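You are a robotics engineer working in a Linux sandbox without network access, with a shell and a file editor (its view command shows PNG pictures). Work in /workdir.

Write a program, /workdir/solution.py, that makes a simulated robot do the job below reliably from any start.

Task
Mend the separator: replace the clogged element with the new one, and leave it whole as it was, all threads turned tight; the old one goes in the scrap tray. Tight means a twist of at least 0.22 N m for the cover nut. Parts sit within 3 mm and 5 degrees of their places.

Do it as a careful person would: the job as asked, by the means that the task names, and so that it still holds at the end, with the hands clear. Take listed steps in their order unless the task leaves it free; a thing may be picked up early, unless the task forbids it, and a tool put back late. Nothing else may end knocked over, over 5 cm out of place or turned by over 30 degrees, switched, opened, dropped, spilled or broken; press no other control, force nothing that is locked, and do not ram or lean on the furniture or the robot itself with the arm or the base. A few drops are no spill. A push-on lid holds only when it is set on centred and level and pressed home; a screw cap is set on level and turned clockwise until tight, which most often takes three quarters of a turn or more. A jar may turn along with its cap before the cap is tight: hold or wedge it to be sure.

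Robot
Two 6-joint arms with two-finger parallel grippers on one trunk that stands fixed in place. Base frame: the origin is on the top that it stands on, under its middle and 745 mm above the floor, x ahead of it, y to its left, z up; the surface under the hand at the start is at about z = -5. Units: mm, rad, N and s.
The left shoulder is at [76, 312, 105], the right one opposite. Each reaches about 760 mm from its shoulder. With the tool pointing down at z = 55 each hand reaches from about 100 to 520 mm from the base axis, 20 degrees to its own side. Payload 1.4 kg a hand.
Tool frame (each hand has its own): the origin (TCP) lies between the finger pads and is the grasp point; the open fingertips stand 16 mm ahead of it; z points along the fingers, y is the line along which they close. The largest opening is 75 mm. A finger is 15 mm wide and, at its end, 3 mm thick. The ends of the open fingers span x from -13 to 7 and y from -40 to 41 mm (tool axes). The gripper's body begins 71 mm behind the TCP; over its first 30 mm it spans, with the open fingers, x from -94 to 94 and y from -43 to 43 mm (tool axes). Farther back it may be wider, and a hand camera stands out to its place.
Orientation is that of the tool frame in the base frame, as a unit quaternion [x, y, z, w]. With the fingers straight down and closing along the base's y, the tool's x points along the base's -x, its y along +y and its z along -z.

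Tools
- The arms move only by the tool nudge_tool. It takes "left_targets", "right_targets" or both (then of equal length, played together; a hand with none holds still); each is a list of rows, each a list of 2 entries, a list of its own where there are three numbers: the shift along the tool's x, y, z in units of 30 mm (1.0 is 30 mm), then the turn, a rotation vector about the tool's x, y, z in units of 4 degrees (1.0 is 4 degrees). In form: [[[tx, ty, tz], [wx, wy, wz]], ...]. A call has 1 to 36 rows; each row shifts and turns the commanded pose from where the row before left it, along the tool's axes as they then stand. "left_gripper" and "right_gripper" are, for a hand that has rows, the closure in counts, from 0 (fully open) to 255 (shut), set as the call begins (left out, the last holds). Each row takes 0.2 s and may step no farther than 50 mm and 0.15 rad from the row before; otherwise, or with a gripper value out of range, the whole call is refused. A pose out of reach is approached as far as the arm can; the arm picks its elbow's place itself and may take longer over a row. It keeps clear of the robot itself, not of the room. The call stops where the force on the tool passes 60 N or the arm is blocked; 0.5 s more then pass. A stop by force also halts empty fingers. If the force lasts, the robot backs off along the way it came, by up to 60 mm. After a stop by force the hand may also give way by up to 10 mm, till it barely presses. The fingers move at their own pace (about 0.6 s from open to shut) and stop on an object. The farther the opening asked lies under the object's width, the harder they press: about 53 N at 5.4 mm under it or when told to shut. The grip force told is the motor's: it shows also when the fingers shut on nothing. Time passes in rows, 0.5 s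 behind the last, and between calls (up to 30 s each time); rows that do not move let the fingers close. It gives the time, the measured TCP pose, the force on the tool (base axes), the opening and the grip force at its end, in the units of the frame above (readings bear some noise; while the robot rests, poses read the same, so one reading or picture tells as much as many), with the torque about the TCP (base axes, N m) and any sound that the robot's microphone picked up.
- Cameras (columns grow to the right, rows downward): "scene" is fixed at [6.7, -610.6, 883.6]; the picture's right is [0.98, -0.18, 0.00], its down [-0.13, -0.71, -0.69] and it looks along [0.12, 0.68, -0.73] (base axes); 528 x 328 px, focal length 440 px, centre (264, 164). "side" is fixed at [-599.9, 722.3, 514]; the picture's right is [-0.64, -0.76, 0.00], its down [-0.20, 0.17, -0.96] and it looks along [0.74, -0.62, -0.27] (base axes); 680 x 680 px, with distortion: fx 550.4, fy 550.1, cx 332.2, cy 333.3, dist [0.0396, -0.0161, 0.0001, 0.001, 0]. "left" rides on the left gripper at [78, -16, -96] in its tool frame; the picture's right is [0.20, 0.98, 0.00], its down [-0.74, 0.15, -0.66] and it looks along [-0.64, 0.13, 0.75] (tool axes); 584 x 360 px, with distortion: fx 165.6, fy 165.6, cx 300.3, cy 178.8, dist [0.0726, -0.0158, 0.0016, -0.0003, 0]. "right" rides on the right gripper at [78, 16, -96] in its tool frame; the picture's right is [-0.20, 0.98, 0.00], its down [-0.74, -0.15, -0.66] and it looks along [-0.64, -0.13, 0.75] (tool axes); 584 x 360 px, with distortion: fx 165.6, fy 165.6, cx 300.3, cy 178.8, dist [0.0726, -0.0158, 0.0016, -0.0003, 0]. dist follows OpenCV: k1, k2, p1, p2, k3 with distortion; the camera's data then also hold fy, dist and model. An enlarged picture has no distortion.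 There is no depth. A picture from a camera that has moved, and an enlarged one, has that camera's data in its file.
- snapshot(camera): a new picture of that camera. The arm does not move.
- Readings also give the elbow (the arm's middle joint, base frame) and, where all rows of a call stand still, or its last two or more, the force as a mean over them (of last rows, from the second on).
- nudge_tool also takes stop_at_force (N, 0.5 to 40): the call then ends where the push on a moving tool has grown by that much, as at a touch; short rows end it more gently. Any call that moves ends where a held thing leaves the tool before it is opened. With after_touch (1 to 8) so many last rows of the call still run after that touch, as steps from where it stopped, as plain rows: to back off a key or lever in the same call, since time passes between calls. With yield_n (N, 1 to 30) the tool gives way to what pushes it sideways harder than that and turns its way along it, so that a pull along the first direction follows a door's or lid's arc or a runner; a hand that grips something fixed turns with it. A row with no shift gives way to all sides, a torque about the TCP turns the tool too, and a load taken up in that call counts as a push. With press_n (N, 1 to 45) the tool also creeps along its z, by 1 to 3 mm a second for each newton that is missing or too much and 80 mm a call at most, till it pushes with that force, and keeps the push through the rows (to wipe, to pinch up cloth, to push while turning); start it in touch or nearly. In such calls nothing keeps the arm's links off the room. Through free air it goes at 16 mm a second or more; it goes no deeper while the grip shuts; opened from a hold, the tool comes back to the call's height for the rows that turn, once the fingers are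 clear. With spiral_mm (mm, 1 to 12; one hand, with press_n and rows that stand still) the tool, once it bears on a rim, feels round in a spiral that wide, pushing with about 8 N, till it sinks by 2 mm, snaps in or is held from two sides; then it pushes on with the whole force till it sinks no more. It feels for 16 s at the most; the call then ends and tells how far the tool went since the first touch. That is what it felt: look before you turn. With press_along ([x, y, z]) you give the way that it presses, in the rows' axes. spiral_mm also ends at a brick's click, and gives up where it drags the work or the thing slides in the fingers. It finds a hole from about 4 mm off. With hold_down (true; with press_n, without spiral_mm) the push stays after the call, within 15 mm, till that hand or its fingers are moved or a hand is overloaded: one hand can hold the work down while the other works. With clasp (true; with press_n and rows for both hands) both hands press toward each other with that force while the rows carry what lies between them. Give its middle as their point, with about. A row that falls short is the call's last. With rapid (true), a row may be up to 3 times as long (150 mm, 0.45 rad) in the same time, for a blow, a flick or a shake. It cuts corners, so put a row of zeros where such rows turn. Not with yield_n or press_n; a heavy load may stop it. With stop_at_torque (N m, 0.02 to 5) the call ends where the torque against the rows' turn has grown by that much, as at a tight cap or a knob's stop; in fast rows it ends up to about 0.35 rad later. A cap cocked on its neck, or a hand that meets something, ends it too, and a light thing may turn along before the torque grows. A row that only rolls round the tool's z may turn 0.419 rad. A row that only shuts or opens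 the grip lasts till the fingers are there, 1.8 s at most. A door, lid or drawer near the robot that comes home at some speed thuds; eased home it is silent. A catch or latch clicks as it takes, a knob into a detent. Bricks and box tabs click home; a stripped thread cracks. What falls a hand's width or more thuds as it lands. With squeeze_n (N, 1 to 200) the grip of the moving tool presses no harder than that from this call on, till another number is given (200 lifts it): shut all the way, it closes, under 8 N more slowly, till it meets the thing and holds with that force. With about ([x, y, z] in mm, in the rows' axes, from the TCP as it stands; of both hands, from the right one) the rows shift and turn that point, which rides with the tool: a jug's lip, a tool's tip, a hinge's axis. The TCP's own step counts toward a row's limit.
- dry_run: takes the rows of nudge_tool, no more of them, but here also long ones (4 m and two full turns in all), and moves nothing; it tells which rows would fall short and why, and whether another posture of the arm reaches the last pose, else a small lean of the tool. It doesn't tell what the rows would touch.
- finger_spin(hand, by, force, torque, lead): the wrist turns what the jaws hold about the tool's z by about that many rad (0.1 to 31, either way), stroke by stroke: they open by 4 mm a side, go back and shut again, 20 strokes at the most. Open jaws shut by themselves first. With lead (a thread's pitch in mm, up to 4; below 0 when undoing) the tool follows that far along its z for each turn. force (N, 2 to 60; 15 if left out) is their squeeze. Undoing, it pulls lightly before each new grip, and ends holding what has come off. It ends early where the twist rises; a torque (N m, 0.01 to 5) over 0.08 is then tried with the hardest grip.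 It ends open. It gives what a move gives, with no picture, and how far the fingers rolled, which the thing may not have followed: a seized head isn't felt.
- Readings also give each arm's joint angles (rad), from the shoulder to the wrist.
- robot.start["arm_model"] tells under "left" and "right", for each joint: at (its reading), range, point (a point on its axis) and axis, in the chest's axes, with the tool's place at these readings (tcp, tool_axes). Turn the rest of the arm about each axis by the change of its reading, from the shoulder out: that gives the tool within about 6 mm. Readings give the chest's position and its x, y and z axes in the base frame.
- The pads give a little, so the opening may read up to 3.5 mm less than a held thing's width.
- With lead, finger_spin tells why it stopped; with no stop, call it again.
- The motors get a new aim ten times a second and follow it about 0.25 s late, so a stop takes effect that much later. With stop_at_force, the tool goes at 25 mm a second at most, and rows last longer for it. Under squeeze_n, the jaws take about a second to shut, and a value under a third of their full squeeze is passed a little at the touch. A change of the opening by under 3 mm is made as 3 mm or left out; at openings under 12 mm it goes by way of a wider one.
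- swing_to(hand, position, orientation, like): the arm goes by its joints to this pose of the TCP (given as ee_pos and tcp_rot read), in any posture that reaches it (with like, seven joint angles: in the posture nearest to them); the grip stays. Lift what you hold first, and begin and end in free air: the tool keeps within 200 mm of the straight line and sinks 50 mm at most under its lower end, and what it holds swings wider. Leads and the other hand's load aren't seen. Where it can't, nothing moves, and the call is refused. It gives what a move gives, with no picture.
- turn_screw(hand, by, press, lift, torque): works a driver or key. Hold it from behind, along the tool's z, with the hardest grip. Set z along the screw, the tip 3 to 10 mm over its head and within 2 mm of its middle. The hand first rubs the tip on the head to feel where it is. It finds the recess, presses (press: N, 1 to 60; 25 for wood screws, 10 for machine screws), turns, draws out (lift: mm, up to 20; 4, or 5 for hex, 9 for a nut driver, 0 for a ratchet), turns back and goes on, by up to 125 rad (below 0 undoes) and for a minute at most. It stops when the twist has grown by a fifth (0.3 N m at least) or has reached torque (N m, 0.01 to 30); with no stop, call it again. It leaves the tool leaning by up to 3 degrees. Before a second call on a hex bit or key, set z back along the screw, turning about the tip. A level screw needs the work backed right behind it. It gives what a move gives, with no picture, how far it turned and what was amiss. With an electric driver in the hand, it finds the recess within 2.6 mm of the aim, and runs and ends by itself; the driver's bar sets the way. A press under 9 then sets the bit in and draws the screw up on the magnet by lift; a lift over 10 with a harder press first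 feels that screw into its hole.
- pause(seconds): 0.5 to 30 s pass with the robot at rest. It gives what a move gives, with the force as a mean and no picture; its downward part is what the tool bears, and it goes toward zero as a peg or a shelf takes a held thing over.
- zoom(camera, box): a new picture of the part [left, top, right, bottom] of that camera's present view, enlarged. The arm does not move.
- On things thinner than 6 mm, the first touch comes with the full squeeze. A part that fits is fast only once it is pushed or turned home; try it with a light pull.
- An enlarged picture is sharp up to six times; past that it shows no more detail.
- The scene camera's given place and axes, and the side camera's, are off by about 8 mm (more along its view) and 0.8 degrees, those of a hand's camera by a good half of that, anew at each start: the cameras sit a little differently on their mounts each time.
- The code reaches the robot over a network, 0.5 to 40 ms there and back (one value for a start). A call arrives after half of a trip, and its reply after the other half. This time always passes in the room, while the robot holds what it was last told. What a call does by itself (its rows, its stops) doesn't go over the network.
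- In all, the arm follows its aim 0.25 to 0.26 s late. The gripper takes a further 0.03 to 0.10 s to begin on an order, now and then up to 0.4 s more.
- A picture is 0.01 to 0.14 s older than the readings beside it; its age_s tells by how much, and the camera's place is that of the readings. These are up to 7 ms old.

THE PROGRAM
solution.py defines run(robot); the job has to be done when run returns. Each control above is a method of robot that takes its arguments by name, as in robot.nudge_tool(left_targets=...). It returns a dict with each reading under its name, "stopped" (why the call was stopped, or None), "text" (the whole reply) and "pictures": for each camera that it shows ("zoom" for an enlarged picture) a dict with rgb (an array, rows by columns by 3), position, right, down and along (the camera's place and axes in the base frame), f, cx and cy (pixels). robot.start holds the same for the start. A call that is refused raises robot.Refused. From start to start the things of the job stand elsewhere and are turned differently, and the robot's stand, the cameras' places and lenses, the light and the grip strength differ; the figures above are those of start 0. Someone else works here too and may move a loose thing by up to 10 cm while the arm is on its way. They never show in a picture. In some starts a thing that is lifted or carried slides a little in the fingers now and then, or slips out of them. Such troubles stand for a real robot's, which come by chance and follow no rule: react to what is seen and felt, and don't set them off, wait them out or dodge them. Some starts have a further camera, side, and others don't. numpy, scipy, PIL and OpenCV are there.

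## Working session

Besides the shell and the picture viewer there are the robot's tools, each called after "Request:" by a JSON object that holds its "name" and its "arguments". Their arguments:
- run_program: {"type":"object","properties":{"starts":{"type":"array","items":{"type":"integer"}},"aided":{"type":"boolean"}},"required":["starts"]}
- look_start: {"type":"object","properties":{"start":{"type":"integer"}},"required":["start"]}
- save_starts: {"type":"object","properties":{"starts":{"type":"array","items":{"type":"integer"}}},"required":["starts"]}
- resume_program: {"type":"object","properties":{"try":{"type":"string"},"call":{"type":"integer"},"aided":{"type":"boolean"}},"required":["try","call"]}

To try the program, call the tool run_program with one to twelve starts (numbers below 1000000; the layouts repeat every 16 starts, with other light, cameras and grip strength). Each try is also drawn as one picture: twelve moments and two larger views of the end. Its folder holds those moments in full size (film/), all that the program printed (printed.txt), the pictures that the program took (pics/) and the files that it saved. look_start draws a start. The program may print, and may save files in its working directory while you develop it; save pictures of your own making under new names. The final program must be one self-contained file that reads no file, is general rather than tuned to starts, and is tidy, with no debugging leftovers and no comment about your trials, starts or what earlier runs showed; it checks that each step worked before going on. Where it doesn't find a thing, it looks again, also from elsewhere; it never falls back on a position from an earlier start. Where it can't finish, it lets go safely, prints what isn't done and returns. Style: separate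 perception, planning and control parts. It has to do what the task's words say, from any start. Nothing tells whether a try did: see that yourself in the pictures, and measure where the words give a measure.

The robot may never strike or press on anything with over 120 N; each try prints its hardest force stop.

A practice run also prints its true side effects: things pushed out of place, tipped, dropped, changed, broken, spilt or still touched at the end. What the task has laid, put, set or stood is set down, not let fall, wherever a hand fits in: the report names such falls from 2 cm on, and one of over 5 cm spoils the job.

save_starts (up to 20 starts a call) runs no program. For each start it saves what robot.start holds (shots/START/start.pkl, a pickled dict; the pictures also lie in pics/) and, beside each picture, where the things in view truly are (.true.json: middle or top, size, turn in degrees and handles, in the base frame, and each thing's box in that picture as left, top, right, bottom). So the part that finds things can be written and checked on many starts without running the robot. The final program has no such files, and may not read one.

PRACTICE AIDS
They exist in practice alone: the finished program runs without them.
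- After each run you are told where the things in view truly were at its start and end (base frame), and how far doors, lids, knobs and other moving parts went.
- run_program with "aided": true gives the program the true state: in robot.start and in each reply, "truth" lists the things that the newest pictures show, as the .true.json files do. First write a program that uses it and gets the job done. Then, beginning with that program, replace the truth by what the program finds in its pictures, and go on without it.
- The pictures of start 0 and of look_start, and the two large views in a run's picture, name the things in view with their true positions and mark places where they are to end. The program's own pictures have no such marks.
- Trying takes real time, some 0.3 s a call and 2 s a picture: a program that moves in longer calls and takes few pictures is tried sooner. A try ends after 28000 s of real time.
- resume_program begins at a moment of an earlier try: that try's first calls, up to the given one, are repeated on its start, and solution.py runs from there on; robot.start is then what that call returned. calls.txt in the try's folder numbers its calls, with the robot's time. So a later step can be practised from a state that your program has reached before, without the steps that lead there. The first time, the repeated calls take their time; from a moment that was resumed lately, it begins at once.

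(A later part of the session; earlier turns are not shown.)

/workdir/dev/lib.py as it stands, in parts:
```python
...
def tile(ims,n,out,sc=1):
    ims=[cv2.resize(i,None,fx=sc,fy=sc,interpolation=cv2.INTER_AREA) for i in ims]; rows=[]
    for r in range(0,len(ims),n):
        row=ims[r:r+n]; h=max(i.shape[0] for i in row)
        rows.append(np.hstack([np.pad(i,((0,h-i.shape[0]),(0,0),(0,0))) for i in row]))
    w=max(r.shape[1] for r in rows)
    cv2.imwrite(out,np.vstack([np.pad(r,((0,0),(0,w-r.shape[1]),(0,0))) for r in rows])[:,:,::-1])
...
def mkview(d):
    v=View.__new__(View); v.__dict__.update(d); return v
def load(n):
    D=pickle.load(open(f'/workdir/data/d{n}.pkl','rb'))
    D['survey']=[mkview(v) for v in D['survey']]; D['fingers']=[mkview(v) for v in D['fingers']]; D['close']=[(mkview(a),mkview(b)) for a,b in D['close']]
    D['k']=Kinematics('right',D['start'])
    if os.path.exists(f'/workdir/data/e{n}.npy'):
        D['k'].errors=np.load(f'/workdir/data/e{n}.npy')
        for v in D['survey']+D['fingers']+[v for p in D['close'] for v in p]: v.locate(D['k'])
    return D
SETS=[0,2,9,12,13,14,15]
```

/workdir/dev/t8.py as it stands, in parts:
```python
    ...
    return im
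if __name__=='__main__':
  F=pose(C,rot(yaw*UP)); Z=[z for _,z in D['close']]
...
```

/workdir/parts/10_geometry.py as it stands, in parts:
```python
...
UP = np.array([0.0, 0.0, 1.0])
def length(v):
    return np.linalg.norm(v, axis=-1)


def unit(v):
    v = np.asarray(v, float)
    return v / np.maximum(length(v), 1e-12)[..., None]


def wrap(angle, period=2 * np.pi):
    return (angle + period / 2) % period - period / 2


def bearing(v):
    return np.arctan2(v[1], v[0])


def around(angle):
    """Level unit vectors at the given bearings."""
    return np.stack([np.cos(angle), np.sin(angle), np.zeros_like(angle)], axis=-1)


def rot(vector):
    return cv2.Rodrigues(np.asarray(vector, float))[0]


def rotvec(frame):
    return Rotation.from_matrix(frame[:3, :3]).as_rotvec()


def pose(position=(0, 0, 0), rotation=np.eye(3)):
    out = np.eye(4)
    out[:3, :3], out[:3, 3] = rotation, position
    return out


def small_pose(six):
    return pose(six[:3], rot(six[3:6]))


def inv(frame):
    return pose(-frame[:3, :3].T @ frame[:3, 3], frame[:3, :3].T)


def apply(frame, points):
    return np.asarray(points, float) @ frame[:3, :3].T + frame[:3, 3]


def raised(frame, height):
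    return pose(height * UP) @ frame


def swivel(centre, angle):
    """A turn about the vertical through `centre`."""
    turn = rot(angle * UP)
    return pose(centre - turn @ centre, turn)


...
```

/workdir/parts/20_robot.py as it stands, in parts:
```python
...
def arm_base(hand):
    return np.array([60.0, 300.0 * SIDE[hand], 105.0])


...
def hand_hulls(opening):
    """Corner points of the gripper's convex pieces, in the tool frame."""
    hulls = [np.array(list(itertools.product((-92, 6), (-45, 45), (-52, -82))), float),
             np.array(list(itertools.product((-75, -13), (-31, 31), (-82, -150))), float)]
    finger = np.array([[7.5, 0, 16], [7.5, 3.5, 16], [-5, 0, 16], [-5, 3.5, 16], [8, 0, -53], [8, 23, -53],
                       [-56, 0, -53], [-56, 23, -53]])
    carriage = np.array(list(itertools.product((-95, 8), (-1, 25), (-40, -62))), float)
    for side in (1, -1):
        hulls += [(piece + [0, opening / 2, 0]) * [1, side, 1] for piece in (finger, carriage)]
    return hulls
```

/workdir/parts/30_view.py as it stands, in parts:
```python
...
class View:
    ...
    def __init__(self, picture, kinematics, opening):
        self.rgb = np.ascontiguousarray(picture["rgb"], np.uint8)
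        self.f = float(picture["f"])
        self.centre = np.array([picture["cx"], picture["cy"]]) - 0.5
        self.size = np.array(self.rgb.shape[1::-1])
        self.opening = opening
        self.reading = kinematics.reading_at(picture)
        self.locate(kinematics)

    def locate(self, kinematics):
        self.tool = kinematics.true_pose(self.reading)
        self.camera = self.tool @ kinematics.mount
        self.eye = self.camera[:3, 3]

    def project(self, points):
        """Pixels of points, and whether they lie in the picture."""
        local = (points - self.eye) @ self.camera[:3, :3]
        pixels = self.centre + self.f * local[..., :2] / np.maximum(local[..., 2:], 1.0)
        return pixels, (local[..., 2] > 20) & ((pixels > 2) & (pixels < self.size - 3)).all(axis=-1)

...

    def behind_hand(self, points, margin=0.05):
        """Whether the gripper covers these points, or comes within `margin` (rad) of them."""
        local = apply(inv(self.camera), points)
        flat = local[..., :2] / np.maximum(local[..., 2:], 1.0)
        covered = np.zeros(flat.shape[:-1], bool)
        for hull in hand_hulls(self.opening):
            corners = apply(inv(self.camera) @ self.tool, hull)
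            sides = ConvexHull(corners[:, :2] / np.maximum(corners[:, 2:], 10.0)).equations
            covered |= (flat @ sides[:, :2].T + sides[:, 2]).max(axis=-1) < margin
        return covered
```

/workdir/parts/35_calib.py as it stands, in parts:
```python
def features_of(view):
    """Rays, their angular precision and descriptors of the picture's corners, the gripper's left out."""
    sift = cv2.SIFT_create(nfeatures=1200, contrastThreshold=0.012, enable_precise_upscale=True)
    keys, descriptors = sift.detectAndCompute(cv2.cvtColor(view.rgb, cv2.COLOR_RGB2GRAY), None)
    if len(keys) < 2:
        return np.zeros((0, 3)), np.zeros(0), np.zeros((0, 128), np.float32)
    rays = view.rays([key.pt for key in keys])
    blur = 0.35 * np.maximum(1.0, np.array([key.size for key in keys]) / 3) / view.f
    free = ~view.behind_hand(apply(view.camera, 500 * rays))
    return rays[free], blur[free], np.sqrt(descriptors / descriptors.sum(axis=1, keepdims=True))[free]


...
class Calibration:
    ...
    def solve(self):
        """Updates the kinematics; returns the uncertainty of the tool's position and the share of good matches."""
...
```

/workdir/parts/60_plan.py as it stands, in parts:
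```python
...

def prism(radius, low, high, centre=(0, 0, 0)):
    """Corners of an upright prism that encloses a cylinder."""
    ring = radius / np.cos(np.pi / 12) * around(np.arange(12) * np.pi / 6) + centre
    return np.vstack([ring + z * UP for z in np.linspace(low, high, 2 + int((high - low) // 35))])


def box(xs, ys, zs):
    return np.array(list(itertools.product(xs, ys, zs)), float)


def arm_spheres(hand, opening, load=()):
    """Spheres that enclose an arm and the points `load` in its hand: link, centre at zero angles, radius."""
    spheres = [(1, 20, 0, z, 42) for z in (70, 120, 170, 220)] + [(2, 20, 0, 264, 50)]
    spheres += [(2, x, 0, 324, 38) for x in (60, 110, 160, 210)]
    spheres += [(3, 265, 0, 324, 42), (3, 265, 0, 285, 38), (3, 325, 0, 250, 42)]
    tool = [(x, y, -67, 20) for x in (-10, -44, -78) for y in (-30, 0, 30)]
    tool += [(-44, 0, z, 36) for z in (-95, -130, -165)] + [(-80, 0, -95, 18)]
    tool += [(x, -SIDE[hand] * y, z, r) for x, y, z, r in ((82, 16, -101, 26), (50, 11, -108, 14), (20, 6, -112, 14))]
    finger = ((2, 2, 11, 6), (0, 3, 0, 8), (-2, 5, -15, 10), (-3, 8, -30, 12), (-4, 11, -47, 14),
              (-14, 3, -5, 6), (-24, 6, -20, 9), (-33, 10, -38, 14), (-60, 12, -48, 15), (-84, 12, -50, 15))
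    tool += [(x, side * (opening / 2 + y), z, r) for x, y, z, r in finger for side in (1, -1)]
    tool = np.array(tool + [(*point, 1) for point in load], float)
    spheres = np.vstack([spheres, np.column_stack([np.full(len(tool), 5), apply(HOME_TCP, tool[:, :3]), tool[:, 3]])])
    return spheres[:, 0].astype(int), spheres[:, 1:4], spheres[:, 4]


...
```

View /workdir/v/a.png

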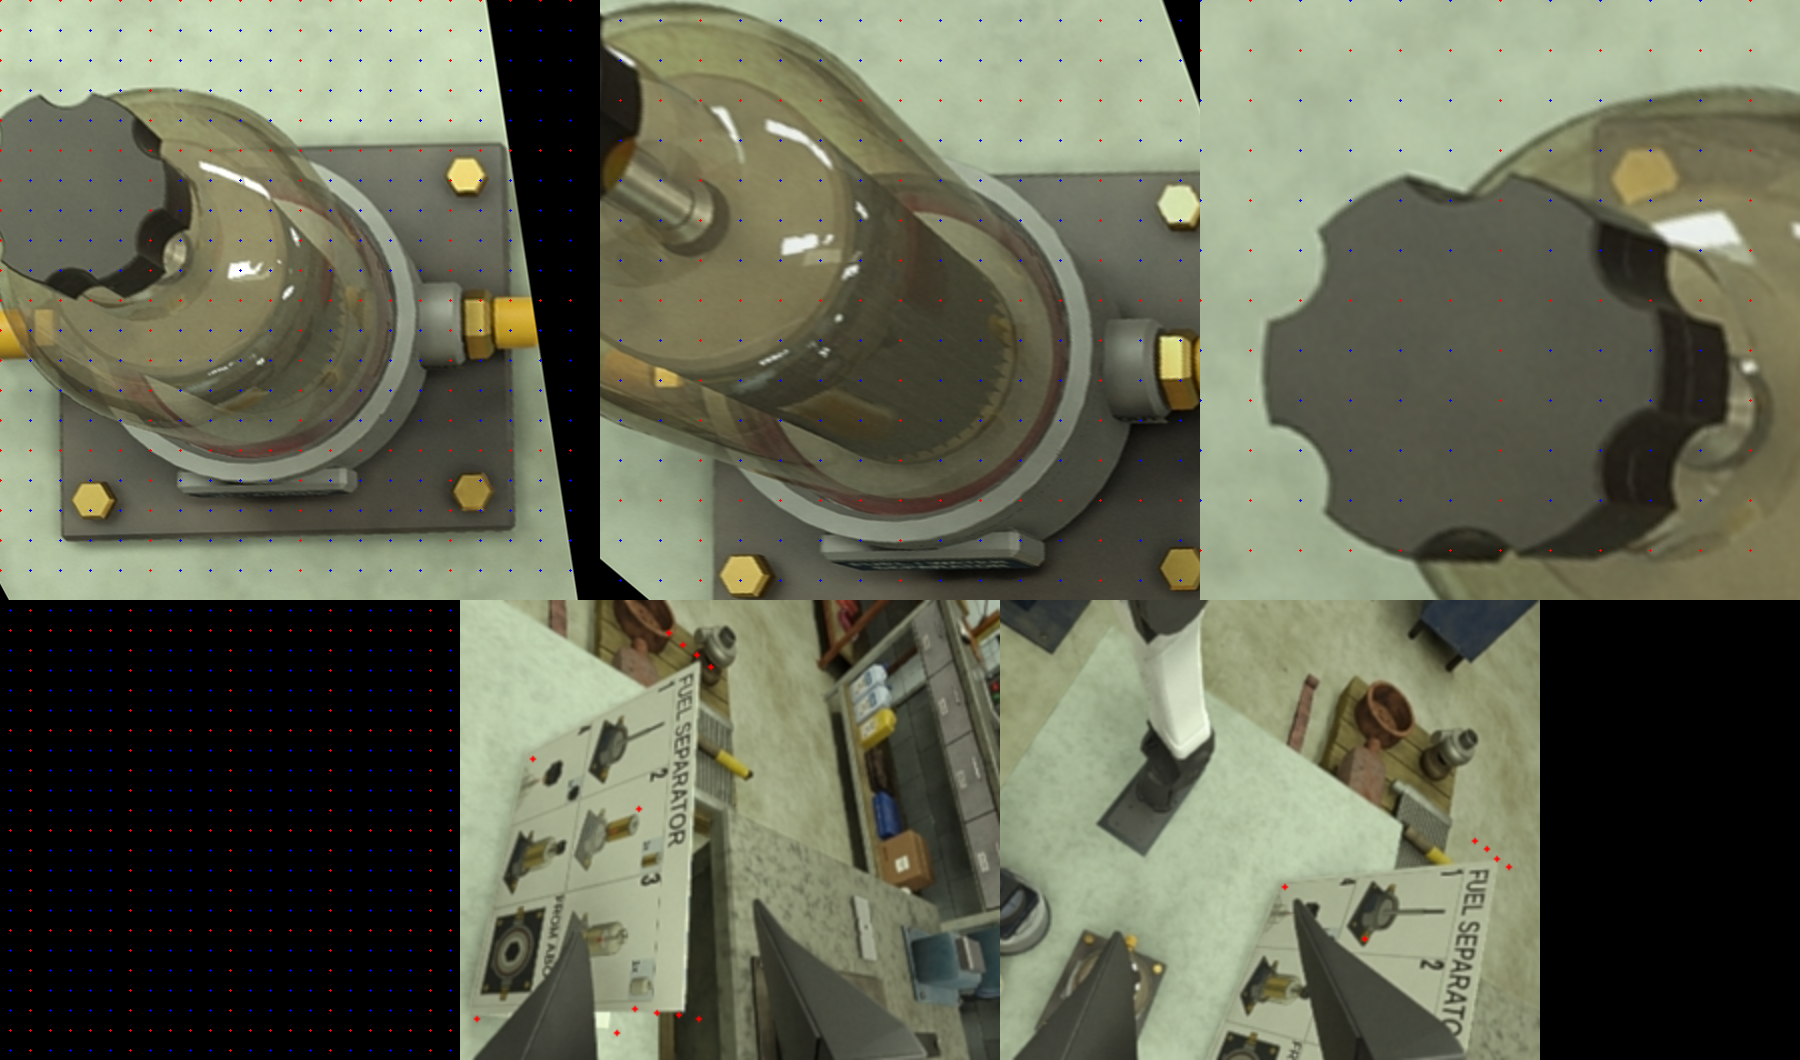

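```bash
cd /workdir; python3 - <<'E'
s=open('parts/60_plan.py').read()
i=s.index('def prism'); j=s.index('def arm_spheres')
open('parts/10_geometry.py','a').write(s[i:j])
open('parts/60_plan.py','w').write(s[:i]+s[j:])
s=open('parts/20_robot.py').read()
s=s.replace('''[np.array(list(itertools.product((-92, 6), (-45, 45), (-52, -82))), float),
             np.array(list(itertools.product((-75, -13), (-31, 31), (-82, -150))), float)]''','[box((-92, 6), (-45, 45), (-52, -82)), box((-75, -13), (-31, 31), (-82, -150))]').replace('np.array(list(itertools.product((-95, 8), (-1, 25), (-40, -62))), float)','box((-95, 8), (-1, 25), (-40, -62))')
open('parts/20_robot.py','w').write(s)
E
cat > parts/25_shapes.py <<'E'
# =============================================================================
# The things of the job. Each has its own frame: origin under its middle, z up.
# =============================================================================

def crease(points, tangents, first, second, outline_only=False):
    """Edge samples: place, direction and the normals of the two faces that meet there."""
    columns = np.broadcast_arrays(points, unit(tangents), unit(first), unit(second))
    return np.column_stack([*columns, np.full(len(points), outline_only)])


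def rim(radius, z, facing, count=48, side=1):
    """A circle where a level face (looking up: +1, down: -1) meets a wall (outer: +1, inner: -1)."""
    out = around((np.arange(count) + 0.5) * 2 * np.pi / count)
    return crease(radius * out + z * UP, np.cross(UP, out), side * out if side else facing * UP,
                  facing * UP if facing else side * out)


def border(corners, count, normal=UP):
    """The sides of a flat polygon."""
    shares = np.linspace(0.1, 0.9, count)[:, None]
    corners = np.asarray(corners, float)
    return np.vstack([crease(a + shares * (b - a), b - a, normal, normal)
                      for a, b in zip(corners, np.roll(corners, 1, axis=0))])


def rectangle(x, y, z):
    return np.array([[x, y, z], [-x, y, z], [-x, -y, z], [x, -y, z]], float)


def wall(radius, low, high, count):
    """Samples of a turned surface: radius, height, and the normal's outward and upward parts."""
    return np.array([[radius, z, 1.0, 0.0] for z in np.linspace(low, high, count)])


@dataclass
class Shape:
    name: str
    edges: np.ndarray
    hulls: list
    turned: np.ndarray = field(default_factory=lambda: np.zeros((0, 4)))
    cores: tuple = ()           # opaque cylinders (radius, low, high), which hide what lies behind them
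    colour: str = ""            # what the spots look like
    spots: tuple = ()
    symmetry: float = 0.0       # the turn about z after which it looks the same; 0 if it is round
    radius: float = 0.0
    height: float = 0.0

    def outline(self, eyes, thin=1):
        """Points, directions and visibility of the outline, for each eye (in the shape's frame)."""
        edges, (r, z, outward, upward) = self.edges[::thin], self.turned[::thin].T
        sight = unit(eyes[:, None] - edges[:, :3])
        first, second = (sight * edges[:, 6:9]).sum(axis=2) > 0, (sight * edges[:, 9:12]).sum(axis=2) > 0
        seen = [np.where(edges[:, 12] > 0, first ^ second, first | second)]
        points, tangents = [np.broadcast_to(edges[:, :3], sight.shape)], [np.broadcast_to(edges[:, 3:6], sight.shape)]
        cosine = (outward * r - upward * (eyes[:, 2:] - z)) / (outward * length(eyes[:, :2])[:, None] + 1e-9)
        for side in (1, -1):
            out = around(bearing(eyes.T)[:, None] + side * np.arccos(np.clip(cosine, -1, 1)))
            points.append(r[:, None] * out + z[:, None] * UP)
            tangents.append(outward[:, None] * UP - upward[:, None] * out)
            seen.append(np.abs(cosine) < 0.95)
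        points, tangents, seen = (np.concatenate(pieces, axis=1) for pieces in (points, tangents, seen))
        return points, tangents, seen & ~self.hides(eyes[:, None], points, -0.8)

    def hides(self, eye, points, grown):
        """Whether the sight lines from the eye to the points cross a core."""
        way = eye - points
        a, b = (way[..., :2] ** 2).sum(axis=-1) + 1e-9, (way[..., :2] * points[..., :2]).sum(axis=-1)
        hidden = np.zeros(a.shape, bool)
        for radius, low, high in self.cores:
            square = b ** 2 - a * ((points[..., :2] ** 2).sum(axis=-1) - (radius + grown) ** 2)
            root = np.sqrt(np.maximum(square, 0))
            levels = [(z - points[..., 2]) / (way[..., 2] + 1e-9) for z in (low - grown, high + grown)]
            enters = np.maximum(np.maximum((-b - root) / a, np.minimum(*levels)), 0)
            hidden |= enters < np.minimum(np.minimum((-b + root) / a, np.maximum(*levels)), 1)
        return hidden


def element_shape(name, colour):
    edges = [rim(29.0, 81.3, 1), rim(7.7, 82.0, 1, 24, side=0), rim(29.0, 0.7, -1), rim(7.7, 0.0, -1, 24, side=0),
             rim(29.0, 78.0, 0)]
    return Shape(name, np.vstack(edges), [prism(29, 0, 82)], wall(29.0, 8, 74, 14), cores=((29, 0, 82),),
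                 colour=colour, spots=((0, 0, 8), (0, 0, 20), (0, 0, 32)), radius=29.0, height=82.0)


def cover_shape():
    bend = np.radians(np.linspace(8, 68, 8))
    dome = np.column_stack([18 + 24 * np.cos(bend), 76 + 22 * np.sin(bend), np.cos(bend), np.sin(bend)])
    turned = np.vstack([wall(42.0, 6, 74, 14), dome, wall(18.0, 100, 110, 5)])
    return Shape("filter cover", np.vstack([rim(42.0, 0.0, -1), rim(18.0, 112.0, 1, 32)]),
                 [prism(42, 0, 94), prism(18, 94, 112)], turned, radius=42.0, height=112.0)


def nut_shape():
    low, high, edges = 8.0, 24.0, [rim(12.5, 0.0, -1, 36)]
    for lobe in np.arange(6) * np.pi / 3:
        out = around(lobe + np.radians([-10, -3.5, 3.5, 10]))
        inward = around(lobe + np.radians(30 + np.array([-27, -9, 9, 27])))
        scallop = 24.5 * around(lobe + np.pi / 6) - 7.3 * inward
        for (z, facing), (points, normal) in itertools.product(((low, -1), (high, 1)), ((20 * out, out), (scallop, inward))):
            edges.append(crease(points + z * UP, np.cross(UP, normal), normal, facing * UP))
        for angle, before, after in np.radians([(-15, -30, -11.5), (-7.5, -11.5, -4), (0, -4, 4), (7.5, 4, 11.5), (15, 11.5, 30)]):
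            points = 20 * around(lobe + angle) + np.linspace(low + 2, high - 2, 4)[:, None] * UP
            edges.append(crease(points, UP, around(lobe + before), around(lobe + after), outline_only=True))
    return Shape("cover nut", np.vstack(edges), [prism(12.5, 0, low), prism(20, low, high)], wall(12.5, 1, 6.5, 6),
                 cores=((12.5, 0, low), (18.5, low, high)), colour="dark", spots=((0, 0, 12), (0, 0, 18)),
                 symmetry=np.pi / 3, radius=20.0, height=high)


def base_shape():
    edges = [border(rectangle(75, 64, 6), 12), rim(50.0, 55.0, 1, 64), rim(44.0, 55.0, 1, 48, side=0)]
    hulls = [box((-75, 75), (-64, 64), (0, 12)), prism(54, 0, 55), box((-92, 92), (-12, 12), (0, 40)), prism(8, 0, 172)]
    return Shape("separator", np.vstack(edges), hulls, wall(50.0, 12, 50, 6), cores=((50, 0, 55),), colour="yellow",
                 spots=(*rectangle(63, 53, 9), (80, 0, 24), (-80, 0, 24)), symmetry=np.pi, radius=50.0, height=172.0)


def tray_shape():
    return Shape("scrap tray", border(rectangle(90, 70, 35), 14), [box((-90, 90), (-70, 70), (0, 35))], colour="red",
                 spots=(*rectangle(72, 52, 32), (0, 0, 32)), symmetry=np.pi, radius=70.0, height=35.0)


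def leaflet_shape():
    face = np.array([[-210, -96, 1], [210, -96, 1], [210, 45, 264], [-210, 45, 264.0]])
    hull = np.vstack([face + [0, -3, 2], face + [0, 8, 2], rectangle(210, 97, 0)])
    return Shape("leaflet", border(face, 14, np.array([0, -0.88, 0.47])), [hull], symmetry=2 * np.pi,
                 radius=210.0, height=265.0)


NEW, OLD = element_shape("new element", "yellow"), element_shape("clogged element", "dark")
COVER, NUT, BASE, TRAY, LEAFLET = cover_shape(), nut_shape(), base_shape(), tray_shape(), leaflet_shape()


E
python3 - <<'E'
s=open('/workdir/parts/30_view.py').read()
s=s.replace("        self.locate(kinematics)\n","        self.edge_maps = {}\n        self.locate(kinematics)\n",1)
i=s.index('    def behind_hand')
s=s[:i]+'''    def hand_mask(self, margin=0.025):
        """The pixels that the gripper covers, or comes within `margin` (rad) of."""
        mask = np.zeros(self.rgb.shape[:2], np.uint8)
        for hull in hand_hulls(self.opening):
            local = apply(inv(self.camera) @ self.tool, hull)
            corners = cv2.convexHull(np.int32(self.centre + self.f * local[:, :2] / np.maximum(local[:, 2:], 10.0)))
            cv2.fillConvexPoly(mask, corners, 1)
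            cv2.polylines(mask, [corners], True, 1, int(2 * margin * self.f))
        return mask > 0

    def at(self, image, pixels):
        index = np.clip(np.rint(pixels), 0, self.size - 1).astype(int)
        return image[index[..., 1], index[..., 0]]

    def tones(self, blur):
        """The picture on a logarithmic scale, so that contrast counts alike in light and shade."""
        light = cv2.GaussianBlur(self.rgb.astype(np.float32), (0, 0), blur)
        return np.log(light + 0.5 * light.mean() + 5)

    def edge_map(self, blur):
        """Per pixel a complex number: twice the edge normal's angle, and a strength that levels off at 1."""
        if blur not in self.edge_maps:
            down, right = np.gradient(self.tones(blur), axis=(0, 1))
            slope = (right + 1j * down) * np.hypot(blur, 0.8)
            self.edge_maps[blur] = np.complex64((slope ** 2).sum(axis=2) / ((np.abs(slope) ** 2).sum(axis=2) + 0.04 ** 2))
        return self.edge_maps[blur]

    def looks(self, colour, pixels):
        """From 0 to 1, how much the pixels are of that colour."""
        red, green, blue = np.moveaxis(self.at(self.rgb, pixels) + 4.0, -1, 0)
        measure = {"red": (red / green - 1.25) / 0.4, "yellow": (green / blue - 1.3) / 0.4,
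                   "dark": (0.85 - green / np.percentile(self.rgb[::8, ::8, 1], 75)) / 0.25}[colour]
        return np.clip(measure, 0, 1)


'''
s=s.replace("        self.eye = self.camera[:3, 3]\n","        self.eye = self.camera[:3, 3]\n        self.covered = self.hand_mask()\n")
s=s.replace('''        return pixels, (local[..., 2] > 20) & ((pixels > 2) & (pixels < self.size - 3)).all(axis=-1)''','''        inside = (local[..., 2] > 20) & ((pixels > 2) & (pixels < self.size - 3)).all(axis=-1)
        return pixels, inside & ((local[..., 2] < clear_up_to) | ~self.at(self.covered, pixels))''').replace('def project(self, points):','def project(self, points, clear_up_to=0.0):').replace('whether they lie in the picture.','whether they show. Points nearer than `clear_up_to` are in front of the gripper.')
open('/workdir/parts/30_view.py','w').write(s)
s=open('/workdir/parts/35_calib.py').read()
s=s.replace("free = ~view.behind_hand(apply(view.camera, 500 * rays))","free = ~view.at(view.hand_mask(0.1), np.array([key.pt for key in keys]))")
open('/workdir/parts/35_calib.py','w').write(s)
s=open('/workdir/dev/lib.py').read()
s=s.replace("v.__dict__.update(d);","v.__dict__.update(d); v.edge_maps={};")
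s+='''
def draw(v,items,im=None,sc=1,**kw):
    im=cv2.resize(v.rgb,None,fx=sc,fy=sc,interpolation=cv2.INTER_CUBIC) if im is None else im
    for sh,P in items:
        _,px,n,seen=trace(sh,P[None],v,**kw)
        for p in px[seen]: cv2.circle(im,tuple(np.int32(((p+.5)*sc-.5)*16)),14,(0,255,255),-1,cv2.LINE_AA,4)
    return im
def true_pose(t): return pose([*t['centre'][:2],t['foot_top_z'][0]],rot(np.radians(t['yaw'])*UP))
'''
open('/workdir/dev/lib.py','w').write(s)
E
cat > parts/40_fit.py <<'E'
# =============================================================================
# Perception: finding a shape's pose from its outline
# =============================================================================

def trace(shape, places, view, others=(), thin=1):
    """The outline of a shape at each of `places`: points, pixels, normals in the picture, visibility."""
    turns, shifts = places[:, :3, :3], places[:, :3, 3]
    points, tangents, seen = shape.outline(np.einsum("cji,cj->ci", turns, view.eye - shifts), thin)
    points = points @ turns.transpose(0, 2, 1) + shifts[:, None]
    pixels, shown = view.project(points)
    along = unit(view.project(points + 0.1 * tangents @ turns.transpose(0, 2, 1))[0] - pixels)
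    for other, place in others:
        seen = seen & ~other.hides(apply(inv(place), view.eye), apply(inv(place), points), 0.5)
    return points, pixels, along[..., ::-1] * [1, -1], seen & shown


def agreement(shape, places, views, slack, others=(), thin=1):
    """From 0 to 1, how well the pictures show the shape within `slack` (mm) of each place."""
    edge, edge_count, tint, tint_count = np.zeros((4, len(places)))
    for view in views:
        distance = np.median(length(places[:, :3, 3] + shape.height / 2 * UP - view.eye))
        blur = 2 ** np.clip(np.round(np.log2(0.6 * slack * view.f / distance)), 0, 4)
        _, pixels, normals, seen = trace(shape, places, view, others, thin)
        match = (view.at(view.edge_map(blur), pixels) * (normals[..., 0] - 1j * normals[..., 1]) ** 2).real
        edge, edge_count = edge + (match * seen).sum(axis=1), edge_count + seen.sum(axis=1)
        if shape.colour:
            spots = np.array(shape.spots) @ places[:, :3, :3].transpose(0, 2, 1) + places[:, None, :3, 3]
            pixels, shown = view.project(spots)
            tint, tint_count = tint + (view.looks(shape.colour, pixels) * shown).sum(axis=1), tint_count + shown.sum(axis=1)
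    score = edge / (edge_count + 12 / thin)
    return score * (0.4 + 0.6 * (tint + 0.3) / (tint_count + 0.5)) if shape.colour else score


def edges_near(view, pixels, normals, reach):
    """For each outline pixel the offset along its normal to the likeliest edge, and that edge's strength."""
    steps = np.arange(-int(reach) - 2, int(reach) + 3)
    lanes = np.array([-2, 0, 2])[:, None, None, None] * (normals[:, None, ::-1] * [1, -1])
    grid = np.float32(pixels[:, None] + steps[:, None] * normals[:, None] + lanes)
    image = cv2.GaussianBlur(view.rgb.astype(np.float32), (0, 0), 0.8)
    profile = np.mean([cv2.remap(image, lane, None, cv2.INTER_LINEAR, borderMode=cv2.BORDER_REPLICATE) for lane in grid], axis=0)
    slope = length(np.gradient(profile, axis=1)) / (profile.mean(axis=(1, 2))[:, None] + 0.5 * image.mean() + 5)
    before, middle, after = slope[:, :-2], slope[:, 1:-1], slope[:, 2:]
    strength = np.where((middle > before) & (middle >= after), middle ** 2 / (middle ** 2 + 0.04 ** 2), 0)
    offsets = steps[1:-1] + 0.5 * (after - before) / np.maximum(2 * middle - before - after, 1e-9)
    best = (np.sqrt(strength * middle) * np.exp(-0.5 * (steps[1:-1] / (0.6 * reach)) ** 2)).argmax(axis=1)
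    rows = np.arange(len(pixels))
    return np.clip(offsets[rows, best], -reach - 2, reach + 2), strength[rows, best]


def outline_equations(shape, place, view, reach, others=()):
    """Normal equations for the small move, in the shape's frame, that lays its outline on the picture's edges."""
    points, pixels, normals, seen = (a[0] for a in trace(shape, place[None], view, others))
    if seen.sum() < 6:
        return np.zeros((6, 6)), np.zeros(6)
    points, pixels, normals = points[seen], pixels[seen], normals[seen]
    scale = view.f / np.median((points - view.eye) @ view.camera[:3, 2])
    offsets, strength = edges_near(view, pixels, normals, max(reach * scale, 2.0))
    local = apply(inv(place), points)
    moved = np.array([view.project(apply(place @ small_pose(step), local))[0] for step in 1e-4 * np.eye(6)])
    slope = ((moved - pixels) * normals).sum(axis=2) / 1e-4
    noise = np.hypot(0.7, 0.25 * reach * scale)
    weight = strength * noise ** 2 / (noise ** 2 + 0.5 * offsets ** 2) ** 2
    return (slope * weight) @ slope.T, slope @ (weight * offsets)


def fit(shape, guess, views, doubt, reach=3.0, others=()):
    """Refines a pose. `doubt` is the spread of the guess: three shifts and three turns in the shape's frame."""
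    change = np.zeros(6)
    for step in np.r_[np.geomspace(reach, 1.0, 5), 1.0, 1.0]:
        normal, pull = np.diag(np.power(doubt, -2.0)), -change / np.square(doubt)
        for view in views:
            more_normal, more_pull = outline_equations(shape, guess @ small_pose(change), view, step, others)
            normal, pull = normal + more_normal, pull + more_pull
        change = change + np.linalg.solve(normal, pull)
    return guess @ small_pose(change)


def spread_over(place, radius, step, turns=(0.0,)):
    """Copies of a pose, shifted over a level disc and turned about the vertical."""
    ticks = step * np.arange(-int(radius / step), int(radius / step) + 1)
    shifts = box(ticks, ticks, (0,))
    shifts = shifts[length(shifts) <= radius + step / 2]
    places = np.repeat([swivel(place[:3, 3], turn) @ place for turn in turns], len(shifts), axis=0)
    places[:, :3, 3] += np.tile(shifts, (len(turns), 1))
    return places


def search(shape, about, radius, views, period, others=()):
    """The pose that agrees best with the pictures, within `radius` of `about` and at any turn up to `period`."""
    step = min(0.2 * shape.radius, 24.0, max(radius / 3, 1.0))
    count = max(1, int(np.ceil(period * length(np.vstack(shape.hulls) @ about[:2, :3].T).max() / step / 1.2)))
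    turn = period / count
    places = spread_over(about, radius, step, turn * np.arange(count))

    def best(places, keep, thin):
        chunks = np.array_split(places, 1 + len(places) // 3000)
        scores = np.concatenate([agreement(shape, chunk, views, step, others, thin) for chunk in chunks])
        return places[np.argsort(-scores)[:keep]]

    places = best(best(places, 400, 5), 12, 1)
    while step > 1.2:
        step, turn = step / 2, turn / 2
        finer = [spread_over(place, 1.2 * step, step, np.unique([-turn, 0, turn])) for place in places]
        places = best(np.unique(np.vstack(finer).round(6), axis=0), 8, 1)
    return places[0]


E
cat > dev/t9.py <<'E'
from lib import *
for n in SETS:
    D=load(n); V=D['survey']; R={}
    out=[]
    for sh,nm,dz in [(BASE,'filter cover',0),(NEW,'new element',0),(TRAY,'scrap tray',0),(LEAFLET,'leaflet',0)]:
        t=time.time(); P=search(sh,pose([300,-50,-5]),480,V,sh.symmetry)
        P=fit(sh,P,V,[10,10,10,1e-3,1e-3,.1],reach=6); R[sh.name]=P
        T=swivel(arm_base('right'),0)@true_pose(D['truth'][nm]); 
        if sh is BASE: g=bearing(P[:3,3]-arm_base('right'))-bearing(T[:3,3]-arm_base('right')); T=raised(T,-43)
        T=swivel(arm_base('right'),g)@T
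        out.append(f"{(P-T)[:3,3].round(1)} {np.degrees(wrap(rotvec(inv(T)@P)[2],sh.symmetry or 1e-9)):.1f} s{agreement(sh,P[None],V,2)[0]:.2f} {time.time()-t:.0f}s")
    print(n,round(np.degrees(g),1),' | '.join(out),flush=True)
    pickle.dump(R,open(f'data/p{n}.pkl','wb'))
E
timeout 560 python3 dev/t9.py
```

```text
0 1.9 [-0.5 -3.5  1.4] -4.1 s0.43 46s | [-8.7  0.4  2.2] -0.0 s0.37 7s | [-11.   -5.    1.9] -1.7 s0.84 8s | [-201.3 -660.6   -4.5] 73.2 s0.64 6s
2 1.5 [-4.1 -2.6  1. ] -2.1 s0.48 46s | [-7.4 -1.4  1.5] 0.0 s0.35 7s | [-6.5 -7.  -6. ] -0.5 s0.76 6s | [ 4.1 -3.5  2.1] 0.2 s0.75 5s
9 -0.2 [-0.1 -0.3 -1.3] 1.3 s0.36 43s | [-0.3 -0.5 -2.2] -0.0 s0.48 6s | [-3.1  1.9 -0.5] 0.9 s0.79 7s | [10.1  4.3 -6.1] -0.2 s0.71 5s
12 1.2 [-0.9 -2.6  0. ] -1.7 s0.35 44s | [-5.   3.4  1.6] 0.0 s0.38 7s | [-9.  -0.3  0.9] -0.0 s0.81 7s | [ 94.5 -31.2  -2.5] 179.6 s0.64 5s
13 2.3 [-0.4 -1.1 -2.5] -0.9 s0.45 48s | [-1.4  2.1  3.2] 0.0 s0.46 7s | [-7.8 -4.1 -2.7] -0.3 s0.84 8s | [-167.3 -660.8   -6.1] 92.0 s0.45 6s
14 1.4 [-0.1 -0.5 -4.6] -2.7 s0.41 48s | [-4.3  2.3 -0.1] -0.0 s0.48 7s | [-5.7 -0.3 -8.3] -1.9 s0.89 8s | [  94.1 -568.     8.6] 161.5 s0.40 6s
15 1.2 [-0.3 -0.5  5.6] -0.1 s0.40 45s | [0.4 1.4 2. ] -0.0 s0.45 6s | [-3.2 -0.3 -3.5] -0.2 s0.77 7s | [ 127.9 -158.2    7.5] -179.8 s0.00 5s
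```

```bash
cd /workdir
cat > dev/t10.py <<'E'
from lib import *
ims=[]
for n in SETS:
    D=load(n); R=pickle.load(open(f'data/p{n}.pkl','rb')); Z=[z for _,z in D['close']]
    B=R['separator']; oth=[(OLD,raised(B,43))]
    B=fit(BASE,B,Z[:8],[10,10,10,1e-3,1e-3,.1],reach=5,others=oth)
    N=search(NUT,raised(B,156),5,Z[:11],np.pi/3); N=fit(NUT,N,Z[:11],[5,5,5,1e-3,1e-3,.2])
    oth=[(BASE,B),(NUT,N),(OLD,raised(B,43))]
    C=fit(COVER,raised(B,43),Z[:11],[5,5,5,1e-3,1e-3,1e-3],others=oth)
    O=fit(OLD,raised(B,43),Z[:11],[5,5,5,1e-3,1e-3,1e-3],others=oth[:2])
    E=search(NEW,R['new element'],100,[w for w,_ in D['close'][11:]],0); E=fit(NEW,E,Z[11:],[5,5,5,1e-3,1e-3,1e-3])
    print(n,B[2,3].round(1),D['truth']['new element']['foot_top_z'][0],*[(P-B)[:3,3].round(1) for P in (N,C,O)],(E-B)[2,3].round(1))
    R.update(B=B,N=N,C=C,O=O,E=E); pickle.dump(R,open(f'data/p{n}.pkl','wb'))
    if n==13:
        ims=[draw(Z[2],[(BASE,B),(NUT,N),(COVER,C),(OLD,O)],sc=2)[::-1,::-1][:,300:950],draw(Z[5],[(BASE,B),(NUT,N),(COVER,C)],sc=2)[::-1,::-1][:,450:1050],draw(Z[11],[(NEW,E)],sc=2)[::-1,::-1][:,280:980]]
tile(ims,3,'v/a.png')
E
python3 dev/t10.py
```

```text
0 -4.0 -5.0 [  2.5   3.1 157.7] [ 1.1 -0.3 43.6] [ 1.1 -0.4 43.3] 2.1
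2 -6.1 -6.0 [  2.6   0.2 155.8] [ 0.7 -0.1 42.9] [ 1.   0.1 42.3] 1.5
9 -5.7 -4.0 [  3.    1.2 154.6] [ 0.8  0.9 42.6] [ 0.6  0.8 41.6] -1.3
12 -3.8 -4.0 [  5.4   2.  155.7] [ 0.8  0.2 43. ] [ 0.5 -0.  42.5] 1.0
13 -2.7 -1.0 [  4.    1.  157.2] [ 0.3 -0.5 43.6] [ 0.6 -0.1 43.3] 4.4
14 -11.3 -6.0 [  5.3   3.1 155.8] [ 1.  -0.3 43.3] [ 0.8 -0.4 43.3] 4.5
15 -2.8 -9.0 [ -2.4  -3.4 156.1] [ 0.6 -0.  42.8] [ 0.1 -0.2 42.4] -5.5
```

View /workdir/v/a.png

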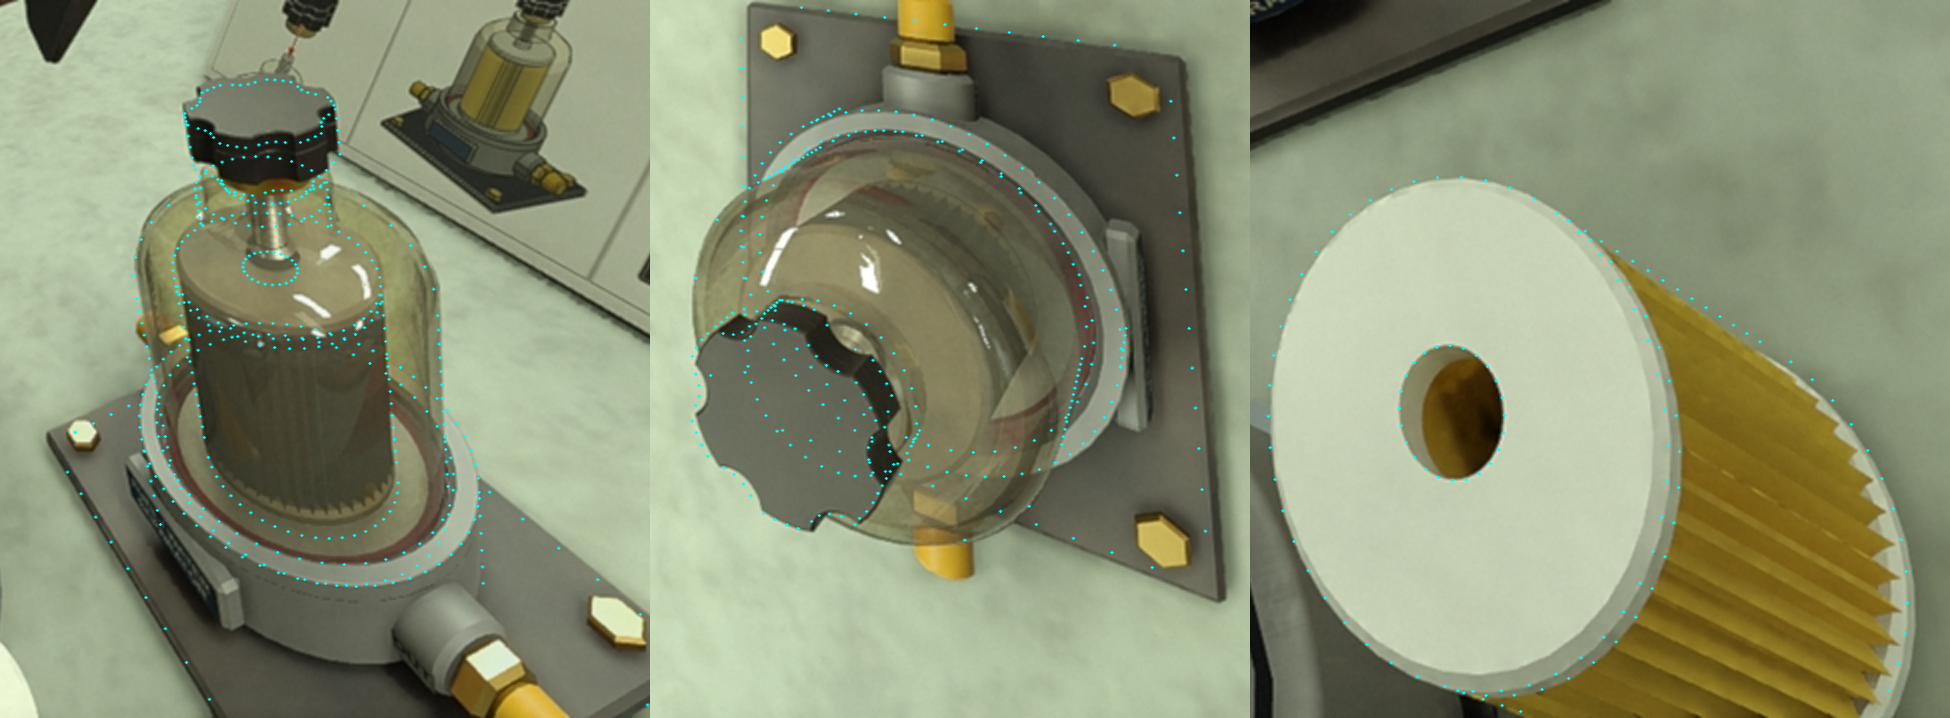

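```bash
cd /workdir
cat > dev/t11.py <<'E'
from lib import *
def shifted(a,dz,col):
    a=a.copy(); a[:,col]+=dz; return a
ASM=Shape('asm',np.vstack([BASE.edges,shifted(rim(29,80.5,1),43,2)]),[],np.vstack([BASE.turned,shifted(wall(42,15,70,14),43,1),shifted(OLD.turned,43,1)]),cores=((50,0,45),(29,43,125),(20,163,180)))
def rzmap(items,rs,zs,occ):
    S=np.zeros((len(zs),len(rs)));N=S*0+1e-6+30
    a=around(np.arange(60)*np.pi/30); t=np.cross(UP,a)
    P=rs[None,:,None,None]*a+zs[:,None,None,None]*UP
    for v,B in items:
        px,sh=v.project(apply(B,P)); al=unit(v.project(apply(B,P+.1*t))[0]-px)
        sh&=~occ.hides(apply(inv(B),v.eye),P,-2.5)
        m=-(v.at(v.edge_map(0.6),px)*(al[...,0]-1j*al[...,1])**2).real
        S+=(m*sh).sum(2);N+=sh.sum(2)
    return S/N
def show(M,rs,zs,k=2):
    im=cv2.resize(np.uint8(np.clip(M/0.6,0,1)*255)[::-1],None,fx=k,fy=k); im=np.dstack([im]*3); s=k/(rs[1]-rs[0])
    for r in range(0,int(rs[-1]),10): cv2.putText(im,str(r),(int((r-rs[0])*s),12),0,.35,(255,255,0)); im[:4,int((r-rs[0])*s)]=(255,0,0)
    for z in range(int(zs[0]//10*10+10),int(zs[-1]),10):
        y=int((zs[-1]-z)*s); cv2.putText(im,str(z),(0,y),0,.35,(255,255,0)); im[y,::int(10*s)]=(255,0,0)
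    return im
def peaks(M,rs,zs,th):
    from scipy.ndimage import maximum_filter,gaussian_filter
    G=gaussian_filter(M,1); I=np.argwhere((G==maximum_filter(G,9))&(G>th))
    print([(float(rs[j]),float(zs[i]),round(float(G[i,j]),2)) for i,j in I])
if __name__=='__main__':
  it=[];ie=[]
  for n in SETS:
    D=load(n); R=pickle.load(open(f'data/p{n}.pkl','rb')); Z=[z for _,z in D['close']]
    B=fit(ASM,R['B'],Z[:11],[10,10,10,.1,.1,.1],reach=6); B=fit(ASM,B,Z[:11],[10,10,10,.1,.1,.1],reach=3)
    N=R['N'].copy(); N[:3,:3]=B[:3,:3]@R['B'][:3,:3].T@N[:3,:3]; N=fit(NUT,N,Z[:11],[5,5,5,1e-3,1e-3,.2])
    E=R['E'].copy(); E[:3,:3]=B[:3,:3]; E=fit(NEW,E,Z[11:],[5,5,5,1e-4,1e-4,1e-3])
    print(n,np.degrees(B[:2,2]),(inv(B)@N)[:3,3],(inv(B)@E)[2,3].round(1))
    R.update(B2=B,N2=N,E2=E); pickle.dump(R,open(f'data/p{n}.pkl','wb'))
    if n in (0,13,15,2):
      it+=[(v,fit(ASM,B,[v],[.4,.4,.4,.002,.002,.002],reach=1.5)) for v in Z[:11]]
    ie+=[(v,fit(NEW,E,[v],[.3,.3,.3,.001,.001,.001],reach=1.5)) for v in Z[11:]]
  rs=np.arange(0,56,.25);zs=np.arange(-5,100,.25);z2=zs+85
  M=rzmap(it,rs,zs,ASM);M2=rzmap(it,rs,z2,ASM);M3=rzmap(ie,rs[:140],zs,NEW)
  peaks(M,rs,zs,.15);peaks(M2,rs,z2,.12);peaks(M3,rs,zs,.15)
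  tile([show(M,rs,zs),show(M2,rs,z2),show(M3,rs[:140],zs)],3,'v/a.png')
E
python3 dev/t11.py
```

```text
0 [0.62 0.22] [  0.77  -0.3  157.94] -1.0
2 [ 0.68 -0.1 ] [ -0.28  -1.14 157.29] 2.5
9 [1.1  0.11] [  0.36  -0.48 156.35] -1.4
12 [0.71 0.08] [  2.41  -3.2  156.52] -0.9
13 [1.4 0.1] [  0.36  -1.06 157.67] 1.7
14 [ 0.65 -0.05] [  3.24  -3.34 156.55] 3.9
15 [ 0.73 -0.51] [ -2.27   4.72 157.35] -5.7
[(53.75, 6.5, 0.15), (49.0, 6.75, 0.29), (49.5, 11.5, 0.31), (50.0, 15.5, 0.3), (54.75, 19.0, 0.21), (48.25, 28.75, 0.18), (50.75, 32.25, 0.21), (48.0, 38.5, 0.28), (25.25, 43.75, 0.38), (37.5, 44.25, 0.47), (29.0, 45.25, 0.5), (29.0, 47.5, 0.5), (50.0, 50.0, 0.46), (29.25, 50.75, 0.42), (44.5, 51.0, 0.55), (36.5, 52.75, 0.25), (39.25, 54.75, 0.24), (36.25, 56.75, 0.23), (39.75, 58.25, 0.25), (40.0, 61.0, 0.25), (29.0, 61.75, 0.25), (29.0, 67.75, 0.23), (42.0, 70.25, 0.21), (42.25, 73.5, 0.2), (42.25, 75.25, 0.2), (29.0, 76.5, 0.23), (42.25, 78.25, 0.2), (42.25, 80.25, 0.19), (29.0, 82.75, 0.24), (42.25, 84.5, 0.19), (29.0, 85.0, 0.24), (29.0, 88.25, 0.22), (42.25, 90.75, 0.17), (29.0, 93.0, 0.23), (42.25, 93.75, 0.17), (29.0, 96.75, 0.22), (42.25, 98.5, 0.18), (29.0, 99.0, 0.22)]
[(39.5, 80.0, 0.13), (42.25, 80.25, 0.19), (29.0, 82.75, 0.24), (42.25, 84.5, 0.19), (29.0, 85.0, 0.24), (29.0, 88.25, 0.22), (42.25, 90.75, 0.17), (39.5, 91.5, 0.14), (29.0, 93.0, 0.23), (42.25, 93.75, 0.17), (39.5, 94.0, 0.13), (29.0, 96.75, 0.22), (39.5, 97.25, 0.13), (42.25, 98.5, 0.18), (29.0, 99.0, 0.22), (39.5, 100.25, 0.13), (29.0, 101.75, 0.22), (42.25, 102.25, 0.17), (39.5, 102.5, 0.14), (39.5, 104.75, 0.13), (42.25, 105.25, 0.16), (28.75, 106.0, 0.23), (39.25, 108.5, 0.14), (39.25, 110.0, 0.14), (28.75, 110.75, 0.24), (42.25, 111.0, 0.17), (39.25, 112.25, 0.14), (39.25, 113.5, 0.14), (39.5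, 117.5, 0.15), (27.5, 118.75, 0.33), (29.0, 123.75, 0.3), (7.5, 125.25, 0.18), (7.0, 129.0, 0.15), (39.5, 130.0, 0.29), (36.75, 130.75, 0.3), (18.75, 139.5, 0.16), (19.0, 141.75, 0.16), (3.0, 151.5, 0.13), (0.0, 153.25, 0.17), (18.25, 154.25, 0.13), (2.25, 154.5, 0.17), (4.0, 155.5, 0.18), (18.0, 156.25, 0.13), (18.5, 158.0, 0.12), (2.25, 158.5, 0.27), (13.0, 158.5, 0.33), (6.5, 160.25, 0.3), (12.5, 160.75, 0.26), (0.0, 161.25, 0.41), (4.75, 162.25, 0.34), (15.25, 164.5, 0.26), (19.75, 167.25, 0.29), (19.75, 174.75, 0.2), (20.0, 182.0, 0.24), (16.75, 182.25, 0.15)]
[(29.0, 1.5, 0.53), (29.0, 22.25, 0.19), (29.0, 27.0, 0.17), (29.0, 30.75, 0.16), (29.0, 33.0, 0.16), (29.0, 39.0, 0.15), (6.5, 80.0, 0.39), (29.25, 81.0, 0.62), (7.5, 82.75, 0.66)]
```

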